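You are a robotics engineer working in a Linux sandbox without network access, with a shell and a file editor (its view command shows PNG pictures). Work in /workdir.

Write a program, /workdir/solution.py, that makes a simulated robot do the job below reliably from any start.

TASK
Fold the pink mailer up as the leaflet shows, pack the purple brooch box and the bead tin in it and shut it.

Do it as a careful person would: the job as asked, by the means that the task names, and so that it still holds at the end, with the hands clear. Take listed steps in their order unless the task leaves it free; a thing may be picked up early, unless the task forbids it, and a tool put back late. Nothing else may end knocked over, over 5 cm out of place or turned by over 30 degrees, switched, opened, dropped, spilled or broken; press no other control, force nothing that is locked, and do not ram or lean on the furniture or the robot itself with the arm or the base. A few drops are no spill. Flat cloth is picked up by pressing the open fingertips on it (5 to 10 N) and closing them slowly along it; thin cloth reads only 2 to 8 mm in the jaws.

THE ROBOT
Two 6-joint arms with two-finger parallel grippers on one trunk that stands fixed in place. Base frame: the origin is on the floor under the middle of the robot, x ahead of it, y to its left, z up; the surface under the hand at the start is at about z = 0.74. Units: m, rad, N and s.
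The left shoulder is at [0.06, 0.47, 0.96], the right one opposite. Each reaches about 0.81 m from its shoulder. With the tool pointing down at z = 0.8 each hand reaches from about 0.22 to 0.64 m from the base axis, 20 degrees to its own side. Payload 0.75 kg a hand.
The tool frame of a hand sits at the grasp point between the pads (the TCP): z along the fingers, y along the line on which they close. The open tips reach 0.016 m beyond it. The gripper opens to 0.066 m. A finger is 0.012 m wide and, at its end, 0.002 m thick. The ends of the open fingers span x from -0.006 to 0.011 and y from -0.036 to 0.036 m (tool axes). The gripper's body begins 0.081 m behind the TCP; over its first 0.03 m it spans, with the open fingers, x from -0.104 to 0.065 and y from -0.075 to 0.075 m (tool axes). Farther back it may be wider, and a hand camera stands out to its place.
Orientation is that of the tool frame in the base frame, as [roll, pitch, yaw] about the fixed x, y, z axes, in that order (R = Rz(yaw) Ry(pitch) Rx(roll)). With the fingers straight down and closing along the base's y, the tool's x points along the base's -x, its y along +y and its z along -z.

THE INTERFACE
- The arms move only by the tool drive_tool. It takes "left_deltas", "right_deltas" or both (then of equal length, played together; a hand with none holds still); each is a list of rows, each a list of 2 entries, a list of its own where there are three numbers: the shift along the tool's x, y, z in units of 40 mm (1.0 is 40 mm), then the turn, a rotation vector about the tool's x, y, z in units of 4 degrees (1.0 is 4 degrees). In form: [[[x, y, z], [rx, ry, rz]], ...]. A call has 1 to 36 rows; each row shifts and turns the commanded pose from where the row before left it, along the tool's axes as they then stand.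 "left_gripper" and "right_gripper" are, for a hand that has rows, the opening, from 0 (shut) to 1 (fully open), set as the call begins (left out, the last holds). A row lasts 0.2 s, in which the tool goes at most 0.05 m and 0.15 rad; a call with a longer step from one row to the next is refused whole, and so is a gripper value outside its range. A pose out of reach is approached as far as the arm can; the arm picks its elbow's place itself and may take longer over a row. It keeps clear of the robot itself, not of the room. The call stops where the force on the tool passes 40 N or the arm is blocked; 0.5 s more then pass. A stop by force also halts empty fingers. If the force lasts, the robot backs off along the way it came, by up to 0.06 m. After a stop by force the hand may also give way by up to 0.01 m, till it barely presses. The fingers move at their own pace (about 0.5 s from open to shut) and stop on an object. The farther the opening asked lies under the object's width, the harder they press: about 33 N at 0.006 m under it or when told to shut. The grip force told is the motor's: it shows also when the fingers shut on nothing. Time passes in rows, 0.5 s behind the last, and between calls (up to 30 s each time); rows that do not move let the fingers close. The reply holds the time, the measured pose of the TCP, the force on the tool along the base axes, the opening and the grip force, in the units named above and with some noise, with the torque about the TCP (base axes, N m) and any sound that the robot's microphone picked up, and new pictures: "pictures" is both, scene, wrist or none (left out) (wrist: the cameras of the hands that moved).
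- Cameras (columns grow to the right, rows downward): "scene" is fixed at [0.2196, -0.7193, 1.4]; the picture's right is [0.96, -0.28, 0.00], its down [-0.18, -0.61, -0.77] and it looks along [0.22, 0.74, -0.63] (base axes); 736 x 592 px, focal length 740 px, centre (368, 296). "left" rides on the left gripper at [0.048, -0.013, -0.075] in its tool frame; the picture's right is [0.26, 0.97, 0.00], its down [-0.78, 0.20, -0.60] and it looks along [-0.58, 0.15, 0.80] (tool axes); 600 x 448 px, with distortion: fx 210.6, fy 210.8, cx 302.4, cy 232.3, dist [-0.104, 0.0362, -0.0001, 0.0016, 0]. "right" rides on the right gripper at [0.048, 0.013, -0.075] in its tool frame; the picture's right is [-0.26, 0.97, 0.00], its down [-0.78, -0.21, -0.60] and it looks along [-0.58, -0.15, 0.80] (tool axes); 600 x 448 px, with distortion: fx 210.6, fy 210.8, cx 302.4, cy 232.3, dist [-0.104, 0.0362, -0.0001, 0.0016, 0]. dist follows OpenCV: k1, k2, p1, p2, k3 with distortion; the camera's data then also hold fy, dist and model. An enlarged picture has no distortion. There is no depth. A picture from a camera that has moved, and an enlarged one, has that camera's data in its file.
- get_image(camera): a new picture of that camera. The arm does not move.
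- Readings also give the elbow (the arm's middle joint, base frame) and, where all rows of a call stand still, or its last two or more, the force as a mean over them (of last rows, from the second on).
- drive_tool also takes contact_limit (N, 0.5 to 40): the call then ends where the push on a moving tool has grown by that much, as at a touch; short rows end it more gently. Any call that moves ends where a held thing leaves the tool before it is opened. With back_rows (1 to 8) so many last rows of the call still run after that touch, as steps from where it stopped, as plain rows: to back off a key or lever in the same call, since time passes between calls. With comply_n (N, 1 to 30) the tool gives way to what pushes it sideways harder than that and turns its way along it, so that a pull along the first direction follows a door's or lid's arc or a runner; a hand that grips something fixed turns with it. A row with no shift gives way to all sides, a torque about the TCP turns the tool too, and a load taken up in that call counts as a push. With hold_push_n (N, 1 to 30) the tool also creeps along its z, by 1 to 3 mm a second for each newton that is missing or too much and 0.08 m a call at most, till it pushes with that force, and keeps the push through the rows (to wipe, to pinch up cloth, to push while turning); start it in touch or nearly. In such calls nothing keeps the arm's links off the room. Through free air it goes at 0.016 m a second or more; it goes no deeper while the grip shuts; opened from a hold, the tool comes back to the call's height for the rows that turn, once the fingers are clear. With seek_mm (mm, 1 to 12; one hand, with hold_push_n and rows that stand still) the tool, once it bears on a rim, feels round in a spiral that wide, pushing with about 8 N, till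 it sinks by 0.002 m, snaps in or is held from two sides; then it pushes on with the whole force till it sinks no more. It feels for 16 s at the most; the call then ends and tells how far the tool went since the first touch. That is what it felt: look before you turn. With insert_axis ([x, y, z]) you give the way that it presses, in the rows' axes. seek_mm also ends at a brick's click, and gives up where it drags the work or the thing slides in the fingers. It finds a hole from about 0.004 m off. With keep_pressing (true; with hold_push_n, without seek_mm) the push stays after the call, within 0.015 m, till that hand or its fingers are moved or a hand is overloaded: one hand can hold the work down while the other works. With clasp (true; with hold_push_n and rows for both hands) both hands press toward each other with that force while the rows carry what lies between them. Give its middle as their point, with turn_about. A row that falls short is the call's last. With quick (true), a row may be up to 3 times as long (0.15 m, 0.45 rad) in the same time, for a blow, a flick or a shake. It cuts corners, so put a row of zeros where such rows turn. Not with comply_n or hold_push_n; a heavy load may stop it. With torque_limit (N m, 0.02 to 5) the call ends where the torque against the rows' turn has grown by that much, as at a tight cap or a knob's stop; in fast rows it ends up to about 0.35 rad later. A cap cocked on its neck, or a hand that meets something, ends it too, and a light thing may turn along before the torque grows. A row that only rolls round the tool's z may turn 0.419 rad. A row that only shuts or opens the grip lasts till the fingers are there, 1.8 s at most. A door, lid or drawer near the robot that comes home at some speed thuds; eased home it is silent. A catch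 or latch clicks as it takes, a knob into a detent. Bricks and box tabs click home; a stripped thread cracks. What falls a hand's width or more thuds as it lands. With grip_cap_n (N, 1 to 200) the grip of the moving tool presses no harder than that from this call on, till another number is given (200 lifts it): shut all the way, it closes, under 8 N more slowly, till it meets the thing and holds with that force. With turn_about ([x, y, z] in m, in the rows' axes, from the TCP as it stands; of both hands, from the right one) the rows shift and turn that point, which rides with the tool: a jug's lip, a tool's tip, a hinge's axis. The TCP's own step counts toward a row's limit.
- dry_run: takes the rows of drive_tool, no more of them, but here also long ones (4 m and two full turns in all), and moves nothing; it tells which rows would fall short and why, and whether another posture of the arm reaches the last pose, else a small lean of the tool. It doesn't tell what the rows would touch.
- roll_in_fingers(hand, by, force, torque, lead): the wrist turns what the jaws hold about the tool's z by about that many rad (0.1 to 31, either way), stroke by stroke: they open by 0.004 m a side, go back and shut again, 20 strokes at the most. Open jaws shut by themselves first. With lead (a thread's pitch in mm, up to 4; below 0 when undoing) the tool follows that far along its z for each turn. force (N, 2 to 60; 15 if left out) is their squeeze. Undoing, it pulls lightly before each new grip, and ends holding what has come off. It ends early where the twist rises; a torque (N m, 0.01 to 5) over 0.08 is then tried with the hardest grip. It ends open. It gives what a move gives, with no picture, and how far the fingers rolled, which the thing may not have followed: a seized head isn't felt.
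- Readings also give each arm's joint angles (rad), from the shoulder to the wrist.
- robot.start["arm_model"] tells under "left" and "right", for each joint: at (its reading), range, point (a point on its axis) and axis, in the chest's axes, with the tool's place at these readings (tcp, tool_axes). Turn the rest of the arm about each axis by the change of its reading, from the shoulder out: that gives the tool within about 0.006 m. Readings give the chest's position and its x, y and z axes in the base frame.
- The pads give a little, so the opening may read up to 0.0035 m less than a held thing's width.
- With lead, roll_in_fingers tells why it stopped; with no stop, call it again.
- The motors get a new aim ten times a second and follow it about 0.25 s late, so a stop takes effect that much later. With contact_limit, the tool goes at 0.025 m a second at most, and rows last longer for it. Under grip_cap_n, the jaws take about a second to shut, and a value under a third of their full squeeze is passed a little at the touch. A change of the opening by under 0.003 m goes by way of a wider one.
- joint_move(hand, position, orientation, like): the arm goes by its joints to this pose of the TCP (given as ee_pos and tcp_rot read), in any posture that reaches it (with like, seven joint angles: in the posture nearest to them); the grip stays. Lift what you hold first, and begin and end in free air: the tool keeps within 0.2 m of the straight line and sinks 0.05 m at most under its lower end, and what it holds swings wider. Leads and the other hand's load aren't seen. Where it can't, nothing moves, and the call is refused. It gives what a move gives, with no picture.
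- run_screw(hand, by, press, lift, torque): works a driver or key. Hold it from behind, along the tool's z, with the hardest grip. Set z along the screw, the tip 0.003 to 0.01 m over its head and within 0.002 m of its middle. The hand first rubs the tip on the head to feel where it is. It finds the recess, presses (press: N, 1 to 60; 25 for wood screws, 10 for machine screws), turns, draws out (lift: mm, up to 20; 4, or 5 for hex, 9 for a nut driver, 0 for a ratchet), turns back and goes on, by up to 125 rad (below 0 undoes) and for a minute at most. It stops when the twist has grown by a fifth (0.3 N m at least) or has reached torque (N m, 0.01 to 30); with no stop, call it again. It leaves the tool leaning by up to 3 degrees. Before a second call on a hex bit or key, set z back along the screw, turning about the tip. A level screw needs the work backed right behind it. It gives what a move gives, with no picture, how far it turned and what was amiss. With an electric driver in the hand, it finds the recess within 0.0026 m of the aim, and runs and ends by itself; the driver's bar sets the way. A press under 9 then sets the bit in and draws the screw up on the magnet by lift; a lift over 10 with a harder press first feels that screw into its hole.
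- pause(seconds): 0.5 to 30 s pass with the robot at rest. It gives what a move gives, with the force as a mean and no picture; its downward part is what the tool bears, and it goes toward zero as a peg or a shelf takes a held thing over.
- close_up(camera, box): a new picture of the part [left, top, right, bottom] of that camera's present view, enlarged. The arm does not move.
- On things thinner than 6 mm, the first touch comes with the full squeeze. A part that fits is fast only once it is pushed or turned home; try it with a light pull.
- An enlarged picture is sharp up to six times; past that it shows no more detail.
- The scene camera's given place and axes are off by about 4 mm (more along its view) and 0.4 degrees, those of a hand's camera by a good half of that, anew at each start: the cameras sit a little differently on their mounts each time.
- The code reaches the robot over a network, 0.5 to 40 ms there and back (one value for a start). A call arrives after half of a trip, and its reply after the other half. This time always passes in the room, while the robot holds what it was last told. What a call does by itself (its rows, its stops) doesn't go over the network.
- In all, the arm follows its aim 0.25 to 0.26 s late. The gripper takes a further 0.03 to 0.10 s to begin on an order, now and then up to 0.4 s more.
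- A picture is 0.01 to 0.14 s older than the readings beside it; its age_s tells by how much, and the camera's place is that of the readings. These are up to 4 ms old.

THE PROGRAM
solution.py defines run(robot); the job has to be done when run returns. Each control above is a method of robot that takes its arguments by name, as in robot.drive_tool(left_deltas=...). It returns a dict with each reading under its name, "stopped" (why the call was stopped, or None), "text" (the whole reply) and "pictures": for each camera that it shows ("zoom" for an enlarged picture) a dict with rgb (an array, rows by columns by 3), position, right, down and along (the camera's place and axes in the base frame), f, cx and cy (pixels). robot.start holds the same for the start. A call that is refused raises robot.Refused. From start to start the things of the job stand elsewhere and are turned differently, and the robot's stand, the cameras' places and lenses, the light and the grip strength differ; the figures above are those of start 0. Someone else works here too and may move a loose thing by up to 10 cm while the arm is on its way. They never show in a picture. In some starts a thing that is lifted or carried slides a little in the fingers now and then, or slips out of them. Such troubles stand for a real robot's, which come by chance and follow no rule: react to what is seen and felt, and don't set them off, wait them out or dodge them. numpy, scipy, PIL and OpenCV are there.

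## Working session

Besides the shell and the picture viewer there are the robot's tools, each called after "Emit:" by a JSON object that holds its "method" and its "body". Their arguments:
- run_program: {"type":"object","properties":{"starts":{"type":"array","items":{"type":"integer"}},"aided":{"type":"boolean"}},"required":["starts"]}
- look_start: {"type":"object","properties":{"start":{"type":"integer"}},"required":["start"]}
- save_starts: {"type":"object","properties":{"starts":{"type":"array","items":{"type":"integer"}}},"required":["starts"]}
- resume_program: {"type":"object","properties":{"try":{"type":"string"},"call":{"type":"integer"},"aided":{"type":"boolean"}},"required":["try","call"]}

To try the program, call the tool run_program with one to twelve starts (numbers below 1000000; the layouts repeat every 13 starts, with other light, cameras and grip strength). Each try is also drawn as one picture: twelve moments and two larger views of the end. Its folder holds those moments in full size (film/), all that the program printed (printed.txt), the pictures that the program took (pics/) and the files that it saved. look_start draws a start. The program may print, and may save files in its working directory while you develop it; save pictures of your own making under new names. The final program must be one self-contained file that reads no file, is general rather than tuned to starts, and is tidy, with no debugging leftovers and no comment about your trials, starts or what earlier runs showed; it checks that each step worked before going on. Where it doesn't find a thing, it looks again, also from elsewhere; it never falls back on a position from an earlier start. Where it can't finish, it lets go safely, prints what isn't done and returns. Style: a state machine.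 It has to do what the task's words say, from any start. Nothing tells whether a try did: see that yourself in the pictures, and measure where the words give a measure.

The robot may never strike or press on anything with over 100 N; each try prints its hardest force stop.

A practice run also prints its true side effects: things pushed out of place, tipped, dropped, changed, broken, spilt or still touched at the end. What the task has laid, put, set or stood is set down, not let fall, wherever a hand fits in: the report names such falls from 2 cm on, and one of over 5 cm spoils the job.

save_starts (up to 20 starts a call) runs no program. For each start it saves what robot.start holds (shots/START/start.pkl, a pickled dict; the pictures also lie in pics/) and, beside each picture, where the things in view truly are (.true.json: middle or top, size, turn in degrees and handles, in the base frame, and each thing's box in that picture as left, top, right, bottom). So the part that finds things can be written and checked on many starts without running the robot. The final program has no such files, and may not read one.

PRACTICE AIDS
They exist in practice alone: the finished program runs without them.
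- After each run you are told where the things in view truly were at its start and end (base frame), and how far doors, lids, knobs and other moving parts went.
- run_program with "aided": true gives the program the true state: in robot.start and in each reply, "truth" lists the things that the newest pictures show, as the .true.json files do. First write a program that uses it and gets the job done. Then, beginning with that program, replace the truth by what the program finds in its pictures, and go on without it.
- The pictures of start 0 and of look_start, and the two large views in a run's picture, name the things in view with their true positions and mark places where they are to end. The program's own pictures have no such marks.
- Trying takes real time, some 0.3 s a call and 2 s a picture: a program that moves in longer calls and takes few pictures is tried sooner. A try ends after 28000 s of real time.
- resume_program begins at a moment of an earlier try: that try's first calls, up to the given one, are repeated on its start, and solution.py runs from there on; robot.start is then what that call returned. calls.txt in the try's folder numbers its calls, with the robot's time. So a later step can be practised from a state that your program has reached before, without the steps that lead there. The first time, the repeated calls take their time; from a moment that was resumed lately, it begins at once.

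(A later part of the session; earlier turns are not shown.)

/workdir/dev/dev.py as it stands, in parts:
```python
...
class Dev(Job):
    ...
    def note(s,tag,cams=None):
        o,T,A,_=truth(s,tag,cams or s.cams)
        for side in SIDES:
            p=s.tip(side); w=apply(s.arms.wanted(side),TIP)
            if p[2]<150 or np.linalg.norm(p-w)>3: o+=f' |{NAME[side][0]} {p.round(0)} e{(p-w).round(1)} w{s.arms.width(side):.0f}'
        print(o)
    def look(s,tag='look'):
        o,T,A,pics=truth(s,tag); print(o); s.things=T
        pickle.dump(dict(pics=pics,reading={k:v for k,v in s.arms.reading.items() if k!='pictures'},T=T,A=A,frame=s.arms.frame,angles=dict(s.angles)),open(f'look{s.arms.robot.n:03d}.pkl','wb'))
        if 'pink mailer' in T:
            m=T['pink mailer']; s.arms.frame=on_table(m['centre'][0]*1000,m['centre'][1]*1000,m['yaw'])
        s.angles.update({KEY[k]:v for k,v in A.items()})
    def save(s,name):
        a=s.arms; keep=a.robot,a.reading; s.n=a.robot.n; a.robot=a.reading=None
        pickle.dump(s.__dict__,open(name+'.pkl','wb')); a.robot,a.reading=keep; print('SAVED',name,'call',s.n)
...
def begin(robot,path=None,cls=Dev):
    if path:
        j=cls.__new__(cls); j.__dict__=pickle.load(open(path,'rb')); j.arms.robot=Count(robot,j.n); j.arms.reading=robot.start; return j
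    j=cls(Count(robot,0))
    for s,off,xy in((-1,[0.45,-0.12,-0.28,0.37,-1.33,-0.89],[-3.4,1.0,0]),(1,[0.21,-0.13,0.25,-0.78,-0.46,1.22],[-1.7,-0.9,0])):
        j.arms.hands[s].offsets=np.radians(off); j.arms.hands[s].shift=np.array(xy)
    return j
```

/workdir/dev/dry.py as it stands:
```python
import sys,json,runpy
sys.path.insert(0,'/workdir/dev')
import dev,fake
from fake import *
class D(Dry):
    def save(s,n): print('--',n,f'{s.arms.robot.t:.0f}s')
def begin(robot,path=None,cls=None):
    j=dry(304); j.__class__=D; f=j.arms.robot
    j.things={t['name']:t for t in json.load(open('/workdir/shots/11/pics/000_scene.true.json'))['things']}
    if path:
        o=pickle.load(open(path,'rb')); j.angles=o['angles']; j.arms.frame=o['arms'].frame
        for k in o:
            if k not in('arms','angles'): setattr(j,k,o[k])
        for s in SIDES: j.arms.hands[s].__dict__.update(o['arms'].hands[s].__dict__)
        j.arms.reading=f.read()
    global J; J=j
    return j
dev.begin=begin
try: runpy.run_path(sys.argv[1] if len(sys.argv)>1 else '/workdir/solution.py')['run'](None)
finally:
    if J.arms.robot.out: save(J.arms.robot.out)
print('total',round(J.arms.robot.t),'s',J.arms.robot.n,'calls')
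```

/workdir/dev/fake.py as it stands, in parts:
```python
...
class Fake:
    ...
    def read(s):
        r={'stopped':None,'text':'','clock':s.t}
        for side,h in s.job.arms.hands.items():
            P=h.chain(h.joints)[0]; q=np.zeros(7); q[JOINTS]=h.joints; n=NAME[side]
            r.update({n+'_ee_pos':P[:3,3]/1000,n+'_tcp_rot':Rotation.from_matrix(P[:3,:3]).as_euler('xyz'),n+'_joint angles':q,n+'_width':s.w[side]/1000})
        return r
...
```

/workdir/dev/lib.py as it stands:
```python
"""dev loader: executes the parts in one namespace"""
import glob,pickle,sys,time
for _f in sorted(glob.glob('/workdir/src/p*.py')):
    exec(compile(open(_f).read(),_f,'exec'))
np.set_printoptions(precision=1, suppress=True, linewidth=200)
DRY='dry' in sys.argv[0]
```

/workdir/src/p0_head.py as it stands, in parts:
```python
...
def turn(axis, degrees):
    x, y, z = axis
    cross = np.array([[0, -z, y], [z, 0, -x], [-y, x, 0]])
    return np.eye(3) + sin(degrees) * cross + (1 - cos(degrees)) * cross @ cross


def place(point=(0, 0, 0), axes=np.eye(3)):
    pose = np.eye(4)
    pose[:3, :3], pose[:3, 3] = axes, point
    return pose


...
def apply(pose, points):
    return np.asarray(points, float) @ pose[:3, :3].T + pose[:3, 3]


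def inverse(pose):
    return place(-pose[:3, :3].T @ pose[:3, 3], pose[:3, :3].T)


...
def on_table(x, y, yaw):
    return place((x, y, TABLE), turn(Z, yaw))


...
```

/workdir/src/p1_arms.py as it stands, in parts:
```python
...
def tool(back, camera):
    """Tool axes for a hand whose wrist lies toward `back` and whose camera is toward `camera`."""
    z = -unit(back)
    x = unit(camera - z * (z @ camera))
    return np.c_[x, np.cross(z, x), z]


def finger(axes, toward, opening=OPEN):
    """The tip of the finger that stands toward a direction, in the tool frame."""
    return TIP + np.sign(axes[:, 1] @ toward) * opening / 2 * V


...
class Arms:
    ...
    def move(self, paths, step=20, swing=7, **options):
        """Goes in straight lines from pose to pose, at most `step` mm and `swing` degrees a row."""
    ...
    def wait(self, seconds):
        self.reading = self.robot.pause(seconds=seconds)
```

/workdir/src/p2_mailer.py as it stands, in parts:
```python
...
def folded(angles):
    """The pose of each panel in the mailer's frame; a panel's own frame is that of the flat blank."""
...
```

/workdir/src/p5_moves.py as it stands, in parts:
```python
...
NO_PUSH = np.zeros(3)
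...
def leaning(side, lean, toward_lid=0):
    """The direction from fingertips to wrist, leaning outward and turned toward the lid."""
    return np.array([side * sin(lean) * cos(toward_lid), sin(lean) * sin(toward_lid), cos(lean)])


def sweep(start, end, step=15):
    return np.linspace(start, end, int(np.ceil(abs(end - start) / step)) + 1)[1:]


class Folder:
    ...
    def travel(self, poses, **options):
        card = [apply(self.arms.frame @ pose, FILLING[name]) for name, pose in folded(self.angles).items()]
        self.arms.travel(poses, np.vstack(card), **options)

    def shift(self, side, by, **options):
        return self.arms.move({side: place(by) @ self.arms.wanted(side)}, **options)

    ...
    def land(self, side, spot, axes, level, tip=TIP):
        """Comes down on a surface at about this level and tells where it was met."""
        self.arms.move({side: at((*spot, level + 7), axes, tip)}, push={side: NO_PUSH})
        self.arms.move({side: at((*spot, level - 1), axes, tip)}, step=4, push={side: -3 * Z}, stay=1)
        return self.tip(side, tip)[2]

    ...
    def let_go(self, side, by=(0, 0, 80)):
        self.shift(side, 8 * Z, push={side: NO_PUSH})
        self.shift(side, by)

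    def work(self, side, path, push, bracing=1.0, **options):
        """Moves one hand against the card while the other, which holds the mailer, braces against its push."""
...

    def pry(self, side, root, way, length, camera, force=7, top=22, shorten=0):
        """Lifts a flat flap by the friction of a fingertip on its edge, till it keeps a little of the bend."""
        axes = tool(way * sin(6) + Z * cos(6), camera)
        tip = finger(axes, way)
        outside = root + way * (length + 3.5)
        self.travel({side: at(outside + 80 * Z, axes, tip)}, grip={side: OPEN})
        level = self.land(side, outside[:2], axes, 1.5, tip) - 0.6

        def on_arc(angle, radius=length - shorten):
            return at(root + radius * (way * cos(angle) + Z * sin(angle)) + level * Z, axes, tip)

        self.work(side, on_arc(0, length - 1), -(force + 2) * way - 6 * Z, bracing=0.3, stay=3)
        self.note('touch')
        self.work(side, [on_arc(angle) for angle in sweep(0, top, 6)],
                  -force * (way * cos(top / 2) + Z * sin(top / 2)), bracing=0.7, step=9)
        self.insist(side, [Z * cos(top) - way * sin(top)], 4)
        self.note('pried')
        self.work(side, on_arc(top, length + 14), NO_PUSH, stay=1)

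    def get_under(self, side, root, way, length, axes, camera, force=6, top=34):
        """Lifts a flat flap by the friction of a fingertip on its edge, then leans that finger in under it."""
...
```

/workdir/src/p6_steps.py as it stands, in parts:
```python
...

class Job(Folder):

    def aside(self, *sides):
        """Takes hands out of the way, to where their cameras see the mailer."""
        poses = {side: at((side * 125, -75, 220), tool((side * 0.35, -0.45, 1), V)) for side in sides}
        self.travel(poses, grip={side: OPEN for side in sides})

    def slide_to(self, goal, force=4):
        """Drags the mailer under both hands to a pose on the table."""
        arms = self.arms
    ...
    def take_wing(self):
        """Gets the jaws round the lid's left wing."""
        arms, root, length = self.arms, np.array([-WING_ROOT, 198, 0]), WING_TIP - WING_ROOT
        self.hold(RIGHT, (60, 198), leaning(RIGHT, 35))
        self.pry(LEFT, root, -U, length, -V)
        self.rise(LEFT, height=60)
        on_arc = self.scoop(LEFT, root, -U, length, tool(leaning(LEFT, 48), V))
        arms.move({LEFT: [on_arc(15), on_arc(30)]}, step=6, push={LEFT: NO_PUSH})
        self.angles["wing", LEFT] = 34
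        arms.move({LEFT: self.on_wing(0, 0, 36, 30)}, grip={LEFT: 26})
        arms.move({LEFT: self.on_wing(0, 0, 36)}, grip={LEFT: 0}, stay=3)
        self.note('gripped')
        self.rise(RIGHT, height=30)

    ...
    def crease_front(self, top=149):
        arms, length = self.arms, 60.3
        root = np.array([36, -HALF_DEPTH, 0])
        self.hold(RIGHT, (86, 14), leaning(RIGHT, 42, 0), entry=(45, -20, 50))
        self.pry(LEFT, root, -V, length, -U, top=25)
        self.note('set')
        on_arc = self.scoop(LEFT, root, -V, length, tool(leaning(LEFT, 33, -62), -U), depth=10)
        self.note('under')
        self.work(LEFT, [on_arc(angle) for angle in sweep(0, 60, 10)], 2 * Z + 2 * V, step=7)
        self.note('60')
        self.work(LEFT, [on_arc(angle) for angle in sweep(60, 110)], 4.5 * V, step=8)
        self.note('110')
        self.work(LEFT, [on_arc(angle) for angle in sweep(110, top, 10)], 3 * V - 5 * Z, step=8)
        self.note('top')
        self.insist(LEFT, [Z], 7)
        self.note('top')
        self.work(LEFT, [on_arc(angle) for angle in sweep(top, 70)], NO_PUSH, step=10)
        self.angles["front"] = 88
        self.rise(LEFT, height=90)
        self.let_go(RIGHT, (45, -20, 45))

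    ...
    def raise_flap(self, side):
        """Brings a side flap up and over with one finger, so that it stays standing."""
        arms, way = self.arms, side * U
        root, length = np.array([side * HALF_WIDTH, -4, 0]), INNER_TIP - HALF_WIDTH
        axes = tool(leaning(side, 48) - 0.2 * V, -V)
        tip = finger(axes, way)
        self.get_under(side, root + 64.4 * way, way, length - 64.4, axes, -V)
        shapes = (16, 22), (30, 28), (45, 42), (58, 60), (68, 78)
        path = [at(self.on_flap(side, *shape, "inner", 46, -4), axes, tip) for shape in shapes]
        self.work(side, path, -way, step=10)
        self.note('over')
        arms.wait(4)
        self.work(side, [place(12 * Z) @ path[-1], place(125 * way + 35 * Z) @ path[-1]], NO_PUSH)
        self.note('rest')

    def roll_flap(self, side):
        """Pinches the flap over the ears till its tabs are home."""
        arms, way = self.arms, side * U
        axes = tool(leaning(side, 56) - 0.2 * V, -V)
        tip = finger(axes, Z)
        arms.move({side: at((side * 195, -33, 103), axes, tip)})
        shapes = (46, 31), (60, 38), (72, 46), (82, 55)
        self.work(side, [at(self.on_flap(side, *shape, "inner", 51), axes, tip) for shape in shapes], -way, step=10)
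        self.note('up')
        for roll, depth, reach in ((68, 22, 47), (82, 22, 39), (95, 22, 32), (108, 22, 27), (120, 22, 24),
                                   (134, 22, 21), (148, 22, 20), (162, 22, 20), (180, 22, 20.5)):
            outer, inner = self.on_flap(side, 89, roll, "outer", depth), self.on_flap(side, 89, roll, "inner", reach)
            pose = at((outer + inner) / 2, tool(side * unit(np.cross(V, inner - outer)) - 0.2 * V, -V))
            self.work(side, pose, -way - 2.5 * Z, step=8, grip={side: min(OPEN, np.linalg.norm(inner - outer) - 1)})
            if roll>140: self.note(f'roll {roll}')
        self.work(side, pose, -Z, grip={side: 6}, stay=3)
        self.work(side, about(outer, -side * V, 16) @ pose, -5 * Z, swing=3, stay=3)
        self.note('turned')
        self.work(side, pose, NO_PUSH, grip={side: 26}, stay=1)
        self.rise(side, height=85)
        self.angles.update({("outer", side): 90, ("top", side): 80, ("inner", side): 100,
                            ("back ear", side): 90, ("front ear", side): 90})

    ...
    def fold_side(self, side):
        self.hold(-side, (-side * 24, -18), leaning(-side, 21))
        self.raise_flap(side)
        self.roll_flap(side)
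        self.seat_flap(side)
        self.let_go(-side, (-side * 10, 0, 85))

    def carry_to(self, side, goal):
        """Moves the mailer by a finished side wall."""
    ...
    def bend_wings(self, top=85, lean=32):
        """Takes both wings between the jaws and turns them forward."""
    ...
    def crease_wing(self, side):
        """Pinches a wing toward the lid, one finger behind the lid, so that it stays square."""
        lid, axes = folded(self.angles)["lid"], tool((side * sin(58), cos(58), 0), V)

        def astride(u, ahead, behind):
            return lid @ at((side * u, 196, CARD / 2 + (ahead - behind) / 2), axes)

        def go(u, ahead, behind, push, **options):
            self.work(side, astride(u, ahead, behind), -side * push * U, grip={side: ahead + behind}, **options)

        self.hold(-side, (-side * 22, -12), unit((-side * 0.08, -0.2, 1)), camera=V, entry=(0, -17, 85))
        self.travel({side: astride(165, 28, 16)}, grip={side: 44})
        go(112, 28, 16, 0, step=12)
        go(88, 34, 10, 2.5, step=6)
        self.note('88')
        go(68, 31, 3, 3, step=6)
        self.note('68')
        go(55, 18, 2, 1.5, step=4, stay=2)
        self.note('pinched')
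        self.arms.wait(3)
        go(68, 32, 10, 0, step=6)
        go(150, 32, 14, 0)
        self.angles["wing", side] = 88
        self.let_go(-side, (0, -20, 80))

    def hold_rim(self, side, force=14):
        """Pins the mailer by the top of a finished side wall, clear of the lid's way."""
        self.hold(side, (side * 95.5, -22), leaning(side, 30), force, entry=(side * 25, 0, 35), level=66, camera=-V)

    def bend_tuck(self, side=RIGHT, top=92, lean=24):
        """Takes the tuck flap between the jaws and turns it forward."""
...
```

Emit:
{"method": "resume_program", "body": {"try": "044_start11", "call": 321, "aided": true}}

```text
start 11: the program ran to its end; ended at 748 s after 146 calls; force stops 0; side effects: none; picture: runs/046_start11/film.png
truly, at the start (base frame, m): pink mailer middle [0.304, 0.0, 0.741], turned -88.0 degrees; purple brooch box middle [0.402, 0.331, 0.749], turned -103.0 degrees; pink mailer inside top [0.308, 0.001, 0.743], turned -88.0 degrees; bead tin middle [0.474, -0.226, 0.748], turned 56.0 degrees; pink mailer right outer wall middle [0.31, -0.128, 0.741], turned to 0.0 degrees (shut 90.0, open 0.0); pink mailer right wall top middle [0.311, -0.162, 0.741], turned to 0.0 degrees (shut 90.0, open 0.0); pink mailer right back ear middle [0.4, -0.118, 0.741], turned to 0.0 degrees (shut 90.0, open 0.0); pink mailer right inner wall middle [0.313, -0.196, 0.741], turned to 0.0 degrees (shut 90.0, open 0.0); pink mailer right front ear middle [0.219, -0.126, 0.741], turned to -0.0 degrees (shut 90.0, open 0.0); pink mailer left back ear middle [0.39, 0.126, 0.741], turned to 0.0 degrees (shut 90.0, open 0.0); pink mailer left inner wall middle [0.296, 0.196, 0.741], turned to 0.0 degrees (shut 90.0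, open 0.0); pink mailer left wall top middle [0.297, 0.163, 0.741], turned to 0.0 degrees (shut 90.0, open 0.0); pink mailer back wall middle [0.397, 0.004, 0.741], turned to -0.0 degrees (shut 90.0, open 0.0); pink mailer left outer wall middle [0.299, 0.129, 0.741], turned to 0.0 degrees (shut 90.0, open 0.0); pink mailer right lid wing middle [0.493, -0.101, 0.741], turned to 0.0 degrees (shut 90.0, open 0.0); pink mailer front wall middle [0.213, -0.004, 0.741], turned to 0.0 degrees (shut 90.0, open 0.0)
truly, at the end (base frame, m): pink mailer middle [0.369, 0.011, 0.741], turned -85.0 degrees; purple brooch box middle [0.402, 0.331, 0.749], turned -103.0 degrees; pink mailer inside top [0.373, 0.011, 0.743], turned -85.0 degrees; bead tin middle [0.397, -0.424, 0.748], turned 0.0 degrees; pink mailer left lid wing middle [0.412, 0.103, 0.865], turned to 87.8 degrees (shut 90.0, open 0.0); pink mailer right lid wing middle [0.428, -0.071, 0.865], turned to 89.9 degrees (shut 90.0, open 0.0); pink mailer left wall top middle [0.361, 0.106, 0.803], turned to 81.2 degrees (shut 90.0, open 0.0); pink mailer tuck flap middle [0.429, 0.016, 0.941], turned to 49.5 degrees (shut 90.0, open 0.0); pink mailer right front ear middle [0.341, -0.091, 0.773], turned to 81.3 degrees (shut 90.0, open 0.0); pink mailer left front ear middle [0.324, 0.102, 0.773], turned to 89.5 degrees (shut 90.0, open 0.0); pink mailer left outer wall middle [0.36, 0.109, 0.772], turned to 89.6 degrees (shut 90.0, open 0.0); pink mailer left inner wall middle [0.361, 0.102, 0.774], turned to 98.1 degrees (shut 90.0, open 0.0); pink mailer lid middle [0.442, 0.018, 0.862], turned to 0.8 degrees (shut 90.0, open 0.0); pink mailer left back ear middle [0.398, 0.109, 0.773], turned to 89.5 degrees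 (shut 90.0, open 0.0); pink mailer right back ear middle [0.416, -0.083, 0.773], turned to 83.3 degrees (shut 90.0, open 0.0); pink mailer front wall middle [0.305, 0.005, 0.772], turned to 84.3 degrees (shut 90.0, open 0.0)
truly, parts that move: pink mailer right outer wall turns from 90 (shut) to 0 (open) degrees: 0 at the start, 0 to 2.6 on the way, 0 at the end; pink mailer right wall top turns from 90 (shut) to 0 (open) degrees: 0 at the start, 0 to 14.9 on the way, 5.3 at the end; pink mailer right back ear turns from 90 (shut) to 0 (open) degrees: 0 at the start, 0 to 83.5 on the way, 83.3 at the end; pink mailer right inner wall turns from 90 (shut) to 0 (open) degrees: 0 at the start, -0.2 to 20 on the way, 4.9 at the end; pink mailer right front ear turns from 90 (shut) to 0 (open) degrees: -0 at the start, -0 to 94.3 on the way, 81.3 at the end; pink mailer left back ear turns from 90 (shut) to 0 (open) degrees: 0 at the start, 0 to 90.8 on the way, 89.5 at the end; pink mailer left inner wall turns from 90 (shut) to 0 (open) degrees: 0 at the start, 0 to 98.1 on the way, 98.1 at the end; pink mailer left wall top turns from 90 (shut) to 0 (open) degrees: 0 at the start, 0 to 81.4 on the way, 81.2 at the end
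4 low=90 lwt=81 rbe=83 rfe=82
SAVED b call 386
[390 612s] forked: M=370,9,-83 bw=84 fw=84 lbe=90 lfe=90 liw=98 llw=4 low=90 lwt=81 rbe=83 rfe=81 |l [-123.   73.  138.] e[-2.4 -2.  -0.9] w2 |r [119.  75. 137.] e[-2.2 -2.1 -2.2] w2
[392 617s] turned: M=369,18,-87 bw=84 fw=84 lbe=90 lfe=90 liw=98 llw=89 low=90 lwt=81 rbe=83 rfe=81 rlw=80 |l [-92.  42. 142.] e[-2.8 -0.5 -0.6] w2 |r [ 88.  40. 142.] e[-1.4 -3.2 -0.8] w2
[397 626s] bent: M=370,11,-85 bw=84 fw=84 lbe=90 lfe=90 liw=98 llw=50 low=90 lwt=81 rbe=83 rfe=81 rlw=44 |l [-131.   31.  189.] e[-3.4 -3.  -1.9] w30
[401 631s] look: M=370,11,-85 bw=84 fw=84 lbe=90 lfe=90 liw=98 llw=50 low=90 lwt=81 rbe=83 rfe=81 rlw=44
SAVED c call 401
[410 649s] 88: M=370,11,-85 bw=84 fw=84 lbe=90 lfe=90 liw=98 llw=92 low=90 lwt=81 rbe=83 rfe=81 |l [-90.  64. 133.] e[-1.7 -1.9 -3.3] w44 |r [ 22. -11.   4.] e[-0.2  1.3 -0.3] w0
[412 651s] 68: M=370,11,-85 bw=84 fw=84 lbe=90 lfe=90 liw=98 llw=125 lwt=81 rbe=83 rfe=81 |l [-69.  60. 134.] e[-0.6 -4.  -2.5] w34 |r [ 22. -11.   4.] e[-0.2  1.3 -0.3] w0
[414 653s] pinched: M=370,11,-85 bw=84 fw=84 lbe=90 lfe=90 liw=98 llw=157 lwt=81 rbe=83 rfe=81 |l [-56.  68. 134.] e[-1.  -1.9 -2.4] w17 |r [ 22. -11.   4.] e[-0.   1.3 -0.3] w0
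[424 671s] look: M=370,11,-85 bw=84 fw=84 lbe=90 lfe=90 liw=98 llw=88 low=90 lwt=81 rbe=83 rfe=81 rlw=44
[433 689s] 88: M=370,11,-85 bw=84 fw=84 l=2 lbe=90 lfe=90 liw=98 low=90 lwt=81 rbe=83 rfe=81 rlw=102 |l [-24. -10.   4.] e[-2.2  1.6 -0.2] w0 |r [ 89.  67. 134.] e[ 0.9  0.8 -2.1] w44
[435 691s] 68: M=370,11,-85 bw=84 fw=84 lbe=90 lfe=90 liw=98 low=90 lwt=81 rbe=83 rfe=81 rlw=134 |l [-24. -10.   4.] e[-2.2  1.6 -0.2] w0 |r [ 64.  61. 135.] e[-4.3 -3.5 -1.6] w34
[437 692s] pinched: M=370,11,-85 bw=84 fw=84 l=-2 lbe=90 lfe=90 liw=98 low=90 lwt=81 rbe=83 rfe=81 rlw=156 |l [-24. -10.   4.] e[-2.2  1.7 -0.2] w0 |r [ 54.  69. 135.] e[-1.4 -1.2 -0.6] w20
[447 710s] look: M=369,12,-85 bw=84 fw=84 lbe=90 lfe=90 liw=98 llw=88 low=90 lwt=81 rbe=83 rfe=81 rlw=90
SAVED d call 447
[455 727s] forked: M=369,11,-85 bw=84 fw=84 lbe=91 lfe=90 liw=98 llw=88 low=90 lwt=81 rbe=83 rlw=90 |l [-99. -23.  63.] e[-3.5 -1.   0. ] w0 |r [ 32.  87. 210.] e[-3.6 -1.5 -2.3] w2
[457 732s] turned: M=369,11,-85 bw=84 fw=84 lbe=91 lfe=90 liw=98 llw=88 low=90 lwt=81 rbe=83 rlw=90 tf=89 |l [-99. -23.  63.] e[-3.5 -1.   0. ] w0 |r [ 32.  50. 185.] e[-3.8 -2.7  1.1] w2
[467 748s] look: M=369,11,-85 bw=84 fw=84 lbe=90 lfe=90 liw=98 llw=88 low=90 lwt=81 rbe=83 rfe=81 rlw=90 tf=50
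SAVED e call 467
```

```bash
cd /workdir; head -c 4500 runs/046_start11/printed.txt | cut -c1-250; ls runs/046_start11 | tr '\n' ' '
```

```text
[331 532s] touch: M=416,6,-89 bw=84 fw=84 lbe=90 lfe=90 liw=98 low=90 lwt=81 rbe=83 rfe=81 |l [-27. -18.   5.] e[-3.   0.2 -0.3] w0 |r [194.  -4.   4.] e[ 2.7 -0.4  0.3] w66
[333 533s] pried: M=417,6,-88 bw=84 fw=84 lbe=90 lfe=90 liw=98 low=90 lwt=81 rbe=83 rfe=81 riw=7 row=3 rwt=7 |l [-27. -17.   5.] e[-2.9  0.7 -0.3] w0 |r [191.  -1.  25.] e[2.6 2.8 0.1] w66
[335 536s] leaned: M=417,6,-88 bw=84 fw=84 lbe=90 lfe=90 liw=98 low=90 lwt=81 rbe=83 rfe=81 riw=20 rwt=15 |l [-27. -17.   5.] e[-3.   0.9 -0.2] w0 |r [195.  -1.  61.] e[2.6 2.9 2.1] w66
[337 538s] under: M=419,9,-87 bw=84 fw=84 lbe=90 lfe=90 liw=98 low=90 lwt=81 rbe=83 rfe=81 riw=15 rwt=9 |l [-29. -16.   5.] e[-5.2  2.3 -0.3] w0 |r [198.   7.  51.] e[17.1 10.5 -1. ] w66
[339 542s] over: M=419,9,-87 bw=84 fw=84 lbe=90 lfe=90 liw=98 low=90 lwt=81 rbe=83 rfe=81 |l [-29. -16.   5.] e[-5.3  2.3 -0.2] w0 |r [ 56.  -9. 115.] e[-1.9 -4.6 -0. ] w66
[342 549s] rest: M=419,9,-87 bw=84 fw=84 lbe=90 lfe=90 liw=98 llw=4 low=90 lwt=81 rbe=83 rfe=81 |l [-29. -16.   5.] e[-5.3  2.3 -0.2] w0 |r [180.  -7. 153.] e[-3.1 -2.9  3.1] w66
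[345 554s] up: M=419,9,-87 bw=84 fw=84 lbe=90 lfe=90 liw=98 low=90 lwt=81 rbe=83 rfe=84 rwt=5 |l [-29. -16.   5.] e[-5.2  2.3 -0.2] w0 |r [ 82. -35.  77.] e[-3.  -2.5  1. ] w66
[353 560s] roll 148: M=419,9,-87 bw=84 fw=84 lbe=90 lfe=90 liw=98 low=90 lwt=81 rbe=83 rfe=82 riw=5 rwt=5 |l [-29. -16.   5.] e[-5.1  2.2 -0.2] w0 |r [ 91. -36.  43.] e[ 0.3 -2.7 -1.5] w20
[355 561s] roll 162: M=419,9,-87 bw=84 fw=84 lbe=90 lfe=90 liw=98 low=90 lwt=81 rbe=83 rfe=84 riw=5 rwt=5 |l [-29. -16.   5.] e[-5.1  2.2 -0.2] w0 |r [ 92. -36.  41.] e[-0.4 -3.  -1.8] w15
[357 562s] roll 180: M=419,9,-87 bw=84 fw=84 lbe=90 lfe=90 liw=98 low=90 lwt=81 rbe=83 rfe=85 riw=5 rwt=5 |l [-29. -16.   5.] e[-5.1  2.2 -0.2] w0 |r [ 95. -36.  39.] e[-0.8 -3.4 -1.9] w8
[360 566s] turned: M=419,9,-87 bw=84 fw=84 lbe=90 lfe=90 liw=98 low=90 lwt=81 rbe=83 rfe=86 riw=5 rwt=5 |l [-29. -16.   5.] e[-5.1  2.3 -0.2] w0 |r [ 97. -35.  34.] e[ 1.2 -2.  -5.9] w7
[368 574s] seated 60.7: M=419,9,-87 bw=84 fw=84 lbe=90 lfe=90 liw=98 low=90 lwt=81 rbe=83 rfe=56 riw=5 rwt=5 |l [-29. -16.   5.] e[-5.   2.3 -0.2] w0 |r [100. -21.  44.] e[  8.5  -9.1 -15.6] w0
[376 587s] look: M=418,9,-87 bw=84 fw=84 lbe=90 lfe=90 liw=98 llw=4 low=90 lwt=81 rbe=83 rfe=65
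SAVED a call 376
[386 606s] look: M=371,10,-83 bw=84 fw=84 lbe=90 lfe=90 liw=98 llw=4 low=90 lwt=81 rbe=83 rfe=82
SAVED b call 386
[390 612s] forked: M=370,9,-83 bw=84 fw=84 lbe=90 lfe=90 liw=98 llw=4 low=90 lwt=81 rbe=83 rfe=81 |l [-123.   73.  138.] e[-2.4 -2.  -0.9] w2 |r [119.  75. 137.] e[-2.2 -2.1 -2.2] w2
[392 617s] turned: M=369,18,-87 bw=84 fw=84 lbe=90 lfe=90 liw=98 llw=89 low=90 lwt=81 rbe=83 rfe=81 rlw=80 |l [-92.  42. 142.] e[-2.8 -0.5 -0.6] w2 |r [ 88.  40. 142.] e[-1.4 -3.2 -0.8] w2
[397 626s] bent: M=370,11,-85 bw=84 fw=84 lbe=90 lfe=90 liw=98 llw=50 low=90 lwt=81 rbe=83 rfe=81 rlw=44 |l [-131.   31.  189.] e[-3.4 -3.  -1.9] w30
[401 631s] look: M=370,11,-85 bw=84 fw=84 lbe=90 lfe=90 liw=98 llw=50 low=90 lwt=81 rbe=83 rfe=81 rlw=44
SAVED c call 401
[410 649s] 88: M=370,11,-85 bw=84 fw=84 lbe=90 lfe=90 liw=98 llw=92 low=90 lwt=81 rbe=83 rfe=81 |l [-90.  64. 133.] e[-1.7 -1.9 -3.3] w44 |r [ 22. -11.   4.] e[-0.2  1.3 -0.3] w0
[412 651s] 68: M=370,11,-85 bw=84 fw=84 lbe=90 lfe=90 liw=98 llw=125 lwt=81 rbe=83 rfe=81 |l [-69.  60. 134.] e[-0.6 -4.  -2.5] w34 |r [ 22. -11.   4.] e[-0.2  1.3 -0.3] w0
[414 653s] pinched: M=370,11,-85 bw=84 fw=84 lbe=90 lfe=90 liw=98 llw=157 lwt=81 rbe=83 rfe=81 |l [-56.  68. 134.] e[-1.  -1.9 -2.4] w17 |r [ 22. -11.   4.] e[-0.   1.3 -0.3] w0
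[424 671s] look: M=370,11,-85 bw=84 fw=84 lbe=90 lfe=90 liw=98 llw=88 low=90 lwt=81 rbe=83 rfe=81 rlw=44
[433 689s] 88: M=370,11,-85 bw=84 fw=84 l=2 lbe=90 lfe=90 liw=98 low=90 lwt=81 rbe=83 rfe=81 rlw=102 |l [-24. -10.   4.] e[-2.2  1.6 -0.2] w0 |r [ 89.  67. 134.] e[ 0.9  0.8 -2.1] w44
[435 691s] 68: M=370,11,-85 bw=84 fw=84 lbe=90 lfe=90 liw=98 low=90 lwt=81 rbe=83 rfe=81 rlw=134 |l [-24. -10.   4.] e[-2.2  1.6 -0.2] w0 |r [ 64.  61. 135.] e[-4.3 -3.5 -1.6] w34
[437 692s] pinched: M=370,11,-85 bw=84 fw=84 l=-2 lbe=90 lfe=90 liw=98 low=90 lwt=81 rbe=83 rfe=81 rlw=156 |l [-24. -10.   4.] e[-2.2  1.7 -0.2] w0 |r [ 54.  69. 135.] e[-1.4 -1.2 -0.6] w20
[447 710s] look: M=369,12,-85 bw=84 fw=84 lbe=90 lfe=90 liw=98 llw=88 low=90 lwt=81 rbe=83 rfe=81 rlw=90
SAVED d call 447
[455 727s] forked: M=369,11,-85 bw=84 fw=84 lbe=91 lfe=90 liw=98 llw=88 low=90 lwt=81 rbe=83 rlw=90 |l [-99
a.pkl b.pkl c.pkl calls.txt d.pkl e.pkl film film.png log.txt look376.pkl look386.pkl look401.pkl look424.pkl look447.pkl look467.pkl pics printed.txt s331.jpg s333.jpg s335.jpg s337.jpg s339.jpg s342.jpg s345.jpg s353.jpg s355.jpg s357.jpg s360.jpg s368.jpg s374.jpg s375.jpg s376.jpg s384.jpg s385.jpg s386.jpg s390.jpg s392.jpg s397.jpg s399.jpg s400.jpg s401.jpg s410.jpg s412.jpg s414.jpg s422.jpg s423.jpg s424.jpg s433.jpg s435.jpg s437.jpg s445.jpg s446.jpg s447.jpg s455.jpg s457.jpg s465.jpg s466.jpg s467.jpg solution.py 
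```

```bash
cd /workdir; cat mont.py | head -20; python3 - <<'E'
import cv2,numpy as np
ims=[cv2.resize(cv2.imread(f'runs/046_start11/s{n}.jpg')[250:500,330:640],None,fx=2,fy=2) for n in (331,333,335,337)]
cv2.imwrite('v/a.png',np.vstack([np.hstack(ims[:2]),np.hstack(ims[2:])]))
E
grep -E '^(33[0-9]) ' runs/046_start11/log.txt | cut -d'|' -f2
```

```text
import sys
from PIL import Image
out=sys.argv[1]; cols=int(sys.argv[2]); W=int(sys.argv[3]); fs=sys.argv[4:]
ims=[Image.open(f).convert('RGB') for f in fs]
ims=[i.resize((W,int(i.height*W/i.width)),Image.LANCZOS) for i in ims]
H=max(i.height for i in ims); rows=(len(ims)+cols-1)//cols
M=Image.new('RGB',(W*cols,H*rows))
for k,im in enumerate(ims): M.paste(im,((k%cols)*W,(k//cols)*H))
M.save(out)
 r p[ 418 -189 20] F[-14 -20 17] q[36 37 97 8 44 31] w66.1
 r p[ 420 -186 41] F[-2 -9 -7] q[36 34 96 7 46 30] w66.1
 r p[ 421 -200 74] F[ 1 -8 8] q[ 21 27 122 95 38 -59] w66.1
 r p[ 428 -202 63] F[ -9 -15 8] q[ 21 29 121 98 37 -61] w66.1
 r p[410 -60 127] F[-6 -6 4] q[ 40 27 106 82 27 -27] w66.1
```

View /workdir/v/a.png

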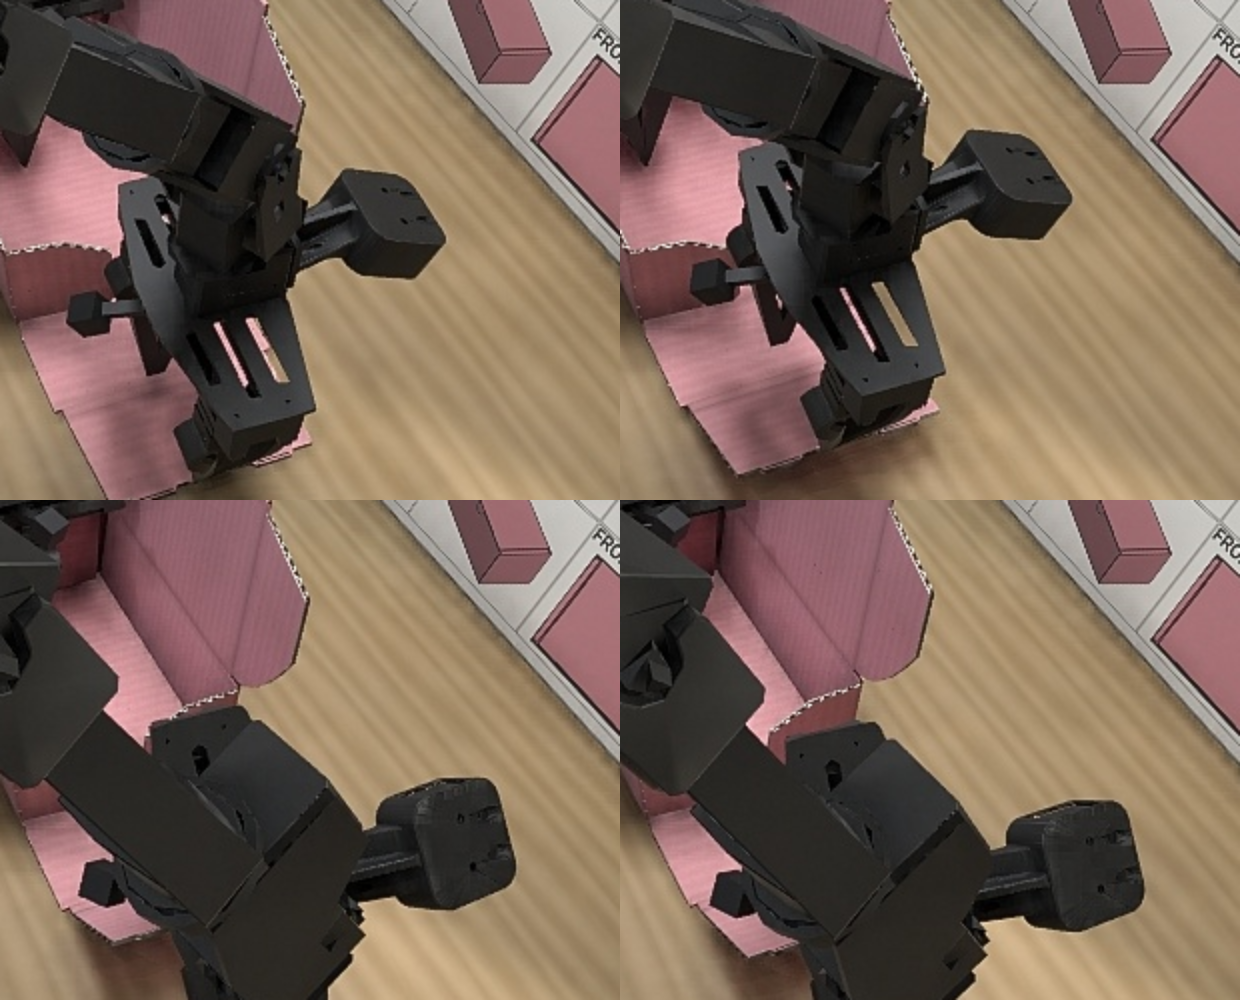

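```bash
cd /workdir; python3 - <<'E'
p='src/p5_moves.py'; s=open(p).read()
a=s.index('    def pry('); 
s=s[:a]+'''    def pry(self, side, root, way, length, camera, top, force=6):
        """Lifts a flat flap by the friction of a fingertip on its edge, till it keeps some of the bend."""
        axes = tool(way * sin(6) + Z * cos(6), camera)
        tip = finger(axes, way)
        outside = root + way * (length + 3.5)
        self.travel({side: at(outside + 80 * Z, axes, tip)}, grip={side: OPEN})
        level = self.land(side, outside[:2], axes, 1.5, tip) - 0.6

        def along(angle):
            return way * cos(angle) + Z * sin(angle)

        def on_arc(angle, radius=length):
            return at(root + radius * along(angle) + level * Z, axes, tip)

        self.work(side, on_arc(0, length - 1), -(force + 2) * way - 6 * Z, bracing=0.3, stay=3)
        for start, end in (0, top / 2), (top / 2, top):
            self.work(side, [on_arc(angle) for angle in sweep(start, end, 6)], -force * along((start + end) / 2),
                      bracing=0.7, step=9)
        self.note('pried')
        self.arms.wait(3)
        self.work(side, on_arc(top - 8, length + 16), NO_PUSH)

    def scoop(self, side, root, way, length, axes, depth=15, level=7):
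        """Slides the lower finger under a raised edge; gives the poses that carry it round the crease."""
        tip = finger(axes, way)

        def on_arc(angle, radius=length - depth):
            return at(root + radius * (way * cos(angle) + Z * sin(angle)) + level * cos(angle) * Z, axes, tip)

        self.travel({side: place(45 * Z) @ on_arc(0, length + 16)}, grip={side: OPEN})
        self.arms.move({side: on_arc(0, length + 8)}, step=12)
        self.note('low')
        self.arms.move({side: on_arc(0)}, step=6)
        self.note('under')
        return on_arc
'''
open(p,'w').write(s)
p='src/p6_steps.py'; s=open(p).read()
s=s.replace('''        self.get_under(side, root + 64.4 * way, way, length - 64.4, axes, -V)
        shapes = (16, 22), (30, 28), (45, 42), (58, 60), (68, 78)
''','''        self.pry(side, root + 64.4 * way, way, length - 64.4, -V, 55)
        self.scoop(side, root, way, length - 4, axes)
        shapes = (5, 20), (16, 22), (30, 28), (45, 42), (58, 60), (68, 78)
''')
s=s.replace("self.pry(LEFT, root, -U, length, -V)","self.pry(LEFT, root, -U, length, -V, 40)")
s=s.replace("self.pry(LEFT, root, -V, length, -U, top=25)\n        self.note('set')","self.pry(LEFT, root, -V, length, -U, 40)")
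s=s.replace("go(55, 18, 2, 1.5,","go(54, 15, 2, 1.5,")
for t in ("88","68","forked","turned","bent","up","rest","behind"): s=s.replace(f"        self.note('{t}')\n","")
s=s.replace("            if roll>140: self.note(f'roll {roll}')\n","")
s+='''

    def on_item(self, pose, side):
        """The grip on a thing whose pose has its length along y, leaning toward its near end."""
        return pose @ at((0, -6, 5), tool((0, -0.2, 1), V))

    def pick(self, side, pose, width):
        arms, grip = self.arms, self.on_item(pose, side)
        self.travel({side: place(70 * Z) @ grip}, grip={side: OPEN})
        arms.move({side: grip}, step=15)
        arms.move({side: grip}, grip={side: 0}, stay=4)
        self.note('picked')
        self.shift(side, 60 * Z, step=15)

    def pack(self, side, width):
        arms, grip = self.arms, self.on_item(place((side * 36, -4, CARD)), side)
        self.shift(side, 35 * Z)
        self.travel({side: place((side * 120, -75, 100)) @ grip})
        arms.move({side: [place((0, -25, 85)) @ grip, place((0, -6, 50)) @ grip, place(8 * Z) @ grip]}, step=15)
        arms.move({side: place(-Z) @ grip}, step=4, push={side: -3 * Z}, stay=1)
        self.note('set')
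        arms.move({side: place(-Z) @ grip}, grip={side: min(OPEN, width + 9)}, push={side: NO_PUSH}, stay=3)
        arms.move({side: [place((0, -6, 50)) @ grip, place((0, -30, 95)) @ grip]})

    def shut_lid(self, side=RIGHT):
        """Leads the tuck flap in behind the front wall with one finger and presses the lid down with the other."""
        arms = self.arms

        def shape(rise, tuck):
            return folded({**self.angles, "lid": 180 - self.angles["back"] - rise, "tuck": tuck})

        def on_tuck(rise, tuck, lean, off=0):
            axes = tool((side * 0.3, -sin(lean), cos(lean)), -side * U)
            return at(apply(shape(rise, tuck)["tuck"], (side * 20, TUCK_ROOT + 38, -off)), axes, finger(axes, -V))

        def on_lid(rise, back):
            axes = tool((side * 0.3, 0, 1), -side * U)
            return at(apply(shape(rise, 90)["lid"], (side * 20, TUCK_ROOT - back, 0)), axes, finger(axes, V))

        rise, tuck = 180 - self.angles["back"] - self.angles["lid"], self.angles["tuck"]
        self.hold_rim(-side)
        self.travel({side: on_tuck(rise, tuck, 4, 30)}, grip={side: OPEN})
        arms.move({side: on_tuck(rise, tuck, 4)}, step=10)
        stages = ((rise - 12, 72, 4), (rise - 28, 90, 4), (52, 100, 4), (40, 102, 4), (30, 100, 9), (21, 96, 16))
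        for stage in stages:
            normal = shape(*stage[:2])["tuck"][:3, 2]
            self.work(side, on_tuck(*stage), 2.5 * normal - Z, step=8)
            self.note(f'{stage}')
        self.work(side, on_lid(14, 20), -2 * Z, step=6)
        self.note('slid')
        self.work(side, on_lid(0, 16), -6 * Z, step=5, stay=2)
        self.note('down')
        arms.wait(8)
        self.angles.update({"lid": 180 - self.angles["back"], "tuck": 85})
        self.rise(side, height=150)
        self.note('free')
        self.let_go(-side, (-side * 30, 0, 60))
'''
open(p,'w').write(s)
E
cat > solution.py <<'E'
import sys
sys.path.insert(0,'/workdir/dev')
from dev import *
def item(j,name,side):
    t=j.things[name]; P=inverse(j.arms.frame)@on_table(t['centre'][0]*1000,t['centre'][1]*1000,t['yaw'])
    print(name,t['size'],t['yaw'])
    if t['size'][0]>t['size'][1]: P=P@place(axes=turn(Z,90))
    if P[:3,1]@(V-side*0.5*U)<0: P=P@place(axes=turn(Z,180))
    return P,min(t['size'][:2])*1000
def run(robot):
    j=begin(robot,'/workdir/runs/044_start11/a.pkl'); j.cams=('scene',)
    j.fold_side(RIGHT); j.aside(*SIDES); j.look(); j.save('a')
    if not DRY and j.angles['outer',RIGHT]<70: return
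    if not DRY and not any('right inner' in k and t['now']>80 for k,t in j.things.items()) and not any('right wall top' in k and t['now']>60 for k,t in j.things.items()): return
    j.carry_to(RIGHT,on_table(380,0,-90)); j.aside(*SIDES); j.look(); j.save('b')
    j.bend_wings(); j.aside(*SIDES); j.look()
    for s in SIDES: j.crease_wing(s); j.aside(*SIDES); j.look()
    j.bend_tuck(); j.aside(*SIDES); j.look(); j.save('c')
    for s,n in((LEFT,'purple brooch box'),(RIGHT,'bead tin')):
        P,w=item(j,n,s); j.pick(s,P,w); j.pack(s,w); j.aside(s); j.look()
    j.save('d')
    j.shut_lid(); j.aside(*SIDES); j.look(); j.save('e')
E
python3 dev/dry.py | cut -c1-220 | sed -n '/-- c/,$p'
```

```text
-- c 231s
purple brooch box [0.075, 0.054, 0.018] -103.0
260s pack:296 Lfinger/Lfront ear=1 Lfinger/Louter=4 Lfinger/Ltop=-0 Lfinger/Linner=-0
261s pack:297 Lfinger/Ltop=3 Lfinger/Linner=3
bead tin [0.062, 0.046, 0.017] 0.0
265s pick:283>travel:28 R limit=6
267s pick:284 R pitch=16
268s pick:285 R pitch=16
271s pack:291>shift:31 R limit=5
279s pack:296 Rfinger/Rfront ear=5 Rfinger/Router=7 Rfinger/Rtop=0 Rfinger/Rinner=0
281s pack:297 Rfinger/Rtop=7 Rfinger/Rinner=7
-- d 282s
290s shut_lid:315>hold_rim:254 Lfinger/Louter=1 Lfinger/Ltop=0 Lfinger/Linner=2 Lfinger/Lfront ear=5
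291s shut_lid:315>hold_rim:254 Lfinger/Lfront ear=6 Lfinger/Louter=2 Lfinger/Ltop=1 Lfinger/Linner=3Traceback (most recent call last):
  File "/workdir/dev/dry.py", line 19, in <module>
    try: runpy.run_path(sys.argv[1] if len(sys.argv)>1 else '/workdir/solution.py')['run'](None)
         ~~~~~~~~~~~~~~~~~~~~~~~~~~~~~~~~~~~~~~~~~~~~~~~~~~~~~~~~~~~~~~~~~~~~~~~~~~~~~~~~~^^^^^^
  File "/workdir/solution.py", line 22, in run
    j.shut_lid(); j.aside(*SIDES); j.look(); j.save('e')
    ~~~~~~~~~~^^
  File "/workdir/src/p6_steps.py", line 316, in shut_lid
    self.travel({side: on_tuck(rise, tuck, 4, 30)}, grip={side: OPEN})
    ~~~~~~~~~~~^^^^^^^^^^^^^^^^^^^^^^^^^^^^^^^^^^^^^^^^^^^^^^^^^^^^^^^
  File "/workdir/src/p5_moves.py", line 28, in travel
    self.arms.travel(poses, np.vstack(card), **options)
    ~~~~~~~~~~~~~~~~^^^^^^^^^^^^^^^^^^^^^^^^^^^^^^^^^^^
  File "/workdir/src/p1_arms.py", line 193, in travel
    for track in hand.routes(self.frame @ pose, [self.frame[:3, :3] @ way * size for size in (50, 110)
                 ~~~~~~~~~~~^^^^^^^^^^^^^^^^^^^^^^^^^^^^^^^^^^^^^^^^^^^^^^^^^^^^^^^^^^^^^^^^^^^^^^^^^^
                                                 for way in (Z, (side, -0.3, 0.5), (side / 2, -1, 0.3))]):
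                                                 ^^^^^^^^^^^^^^^^^^^^^^^^^^^^^^^^^^^^^^^^^^^^^^^^^^^^^^^^
  File "/workdir/src/p1_arms.py", line 113, in routes
    start, end = self.joints, self.posture(pose)
                              ~~~~~~~~~~~~^^^^^^
  File "/workdir/src/p1_arms.py", line 95, in posture
    joints = self.invert(pose, USUAL_JOINTS)
  File "/workdir/src/p1_arms.py", line 74, in invert
    raise Trouble(f"the {self.name} hand cannot reach its place")
lib.Trouble: the right hand cannot reach its place
```

```bash
cd /workdir; python3 - <<'E'
p='src/p6_steps.py'; s=open(p).read()
s=s.replace("place((side * 36, -4, CARD))","place((side * (57.5 - width / 2), -4, CARD))")
s=s.replace("axes = tool((side * 0.3, -sin(lean), cos(lean)), -side * U)","axes = turn(U, lean) @ tool(leaning(side, np.interp(rise, (30, 90), (LEAN, 45))), Z)")
s=s.replace("axes = tool((side * 0.3, 0, 1), -side * U)","axes = tool(leaning(side, LEAN), Z)")
s=s.replace("class Job(Folder):","LEAN=40\nclass Job(Folder):")
open(p,'w').write(s)
E
python3 dev/dry.py | cut -c1-220 | sed -n '/-- c/,$p'
```

```text
-- c 231s
purple brooch box [0.075, 0.054, 0.018] -103.0
260s pack:297 Lfinger/Lfront ear=6 Lfinger/Ltop=2 Lfinger/Linner=2
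bead tin [0.062, 0.046, 0.017] 0.0
265s pick:284>travel:28 R limit=6
267s pick:285 R pitch=16
268s pick:286 R pitch=16
271s pack:292>shift:31 R limit=5
279s pack:297 Rfinger/Rfront ear=6 Rfinger/Rtop=1 Rfinger/Rinner=1
-- d 282s
290s shut_lid:316>hold_rim:255 Lfinger/Louter=1 Lfinger/Ltop=0 Lfinger/Linner=2 Lfinger/Lfront ear=5
291s shut_lid:316>hold_rim:255 Lfinger/Lfront ear=6 Lfinger/Louter=2 Lfinger/Ltop=1 Lfinger/Linner=3
302s shut_lid:318 Rfinger/tuck=-1
304s shut_lid:322>work:62 Lfinger/Lfront ear=6 Lfinger/Louter=2 Lfinger/Ltop=1 Lfinger/Linner=3 Rfinger/tuck=-1
306s shut_lid:322>work:62 Lfinger/Lfront ear=6 Lfinger/Louter=2 Lfinger/Ltop=1 Lfinger/Linner=3 Rfinger/lid=2 Rfinger/tuck=-1 Rroot/tuck=4
307s shut_lid:322>work:62 Lfinger/Lfront ear=6 Lfinger/Louter=2 Lfinger/Ltop=1 Lfinger/Linner=3 Rfinger/tuck=-1 Rroot/tuck=-1 Rfinger/Rwing=-1 Rrail/tuck=0
309s shut_lid:322>work:62 Lfinger/Lfront ear=6 Lfinger/Louter=2 Lfinger/Ltop=1 Lfinger/Linner=3 Rfinger/tuck=0 Rfinger/Rwing=-1 Rroot/tuck=-0 Rroot/Rwing=-0 Rrail/tuck=-0
310s shut_lid:322>work:62 Lfinger/Lfront ear=6 Lfinger/Louter=2 Lfinger/Ltop=1 Lfinger/Linner=3 Rfinger/Rwing=-0 Rroot/Rwing=-0 Rrail/tuck=2 Rrail/Rwing=4
311s shut_lid:322>work:62 Lfinger/Lfront ear=6 Lfinger/Louter=2 Lfinger/Ltop=1 Lfinger/Linner=3 Rfinger/Rwing=-1 Rroot/Rwing=1 Rrail/Rwing=0 R pitch=15
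312s shut_lid:324>work:62 Lfinger/Lfront ear=6 Lfinger/Louter=2 Lfinger/Ltop=1 Lfinger/Linner=3 R pitch=17 Rfinger/Rwing=-1 Rroot/Rwing=1 Rrail/Rwing=-0
314s shut_lid:326>work:62 Lfinger/Lfront ear=6 Lfinger/Louter=2 Lfinger/Ltop=1 Lfinger/Linner=3
-- e 335s
total 335 s 154 calls
```

```bash
cd /workdir; python3 - <<'E'
p='src/p6_steps.py'; s=open(p).read()
s=s.replace("LEAN=40","LEAN=14").replace("at((0, -6, 5), tool((0, -0.2, 1), V))","at((0, -6, 6), tool((0, -0.2, 1), V))").replace("(57.5 - width / 2)","(56 - width / 2)").replace("width + 9","width + 8")
s=s.replace("            normal = shape(*stage[:2])","            self.angles.update({'lid': 180 - self.angles['back'] - stage[0], 'tuck': stage[1]})\n            normal = shape(*stage[:2])")
s=s.replace("        self.work(side, on_lid(14, 20)","        self.angles.update({'lid': 82, 'tuck': 90})\n        self.work(side, on_lid(14, 20)")
open(p,'w').write(s)
E
python3 dev/dry.py | cut -c1-250 | sed -n '/-- d/,$p' | sed 's/Lfinger\/[A-Za-z ]*=[0-9]//g'
```

```text
-- d 282s
290s shut_lid:316>hold_rim:255    
291s shut_lid:316>hold_rim:255    
303s shut_lid:318 Rfinger/tuck=-1
304s shut_lid:323>work:62     Rfinger/tuck=-1
306s shut_lid:323>work:62     Rfinger/tuck=-1
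307s shut_lid:323>work:62      Rfinger/tuck=-1
309s shut_lid:323>work:62      Rfinger/tuck=-0 Rfinger/lid=6
310s shut_lid:323>work:62      Rfinger/tuck=-0 Rfinger/lid=2
311s shut_lid:323>work:62      Rfinger/tuck=-0 Rfinger/lid=-0
313s shut_lid:326>work:62      Rfinger/lid=-1 Rfinger/tuck=6
315s shut_lid:328>work:62      Rfinger/lid=-1
-- e 335s
total 335 s 154 calls
```

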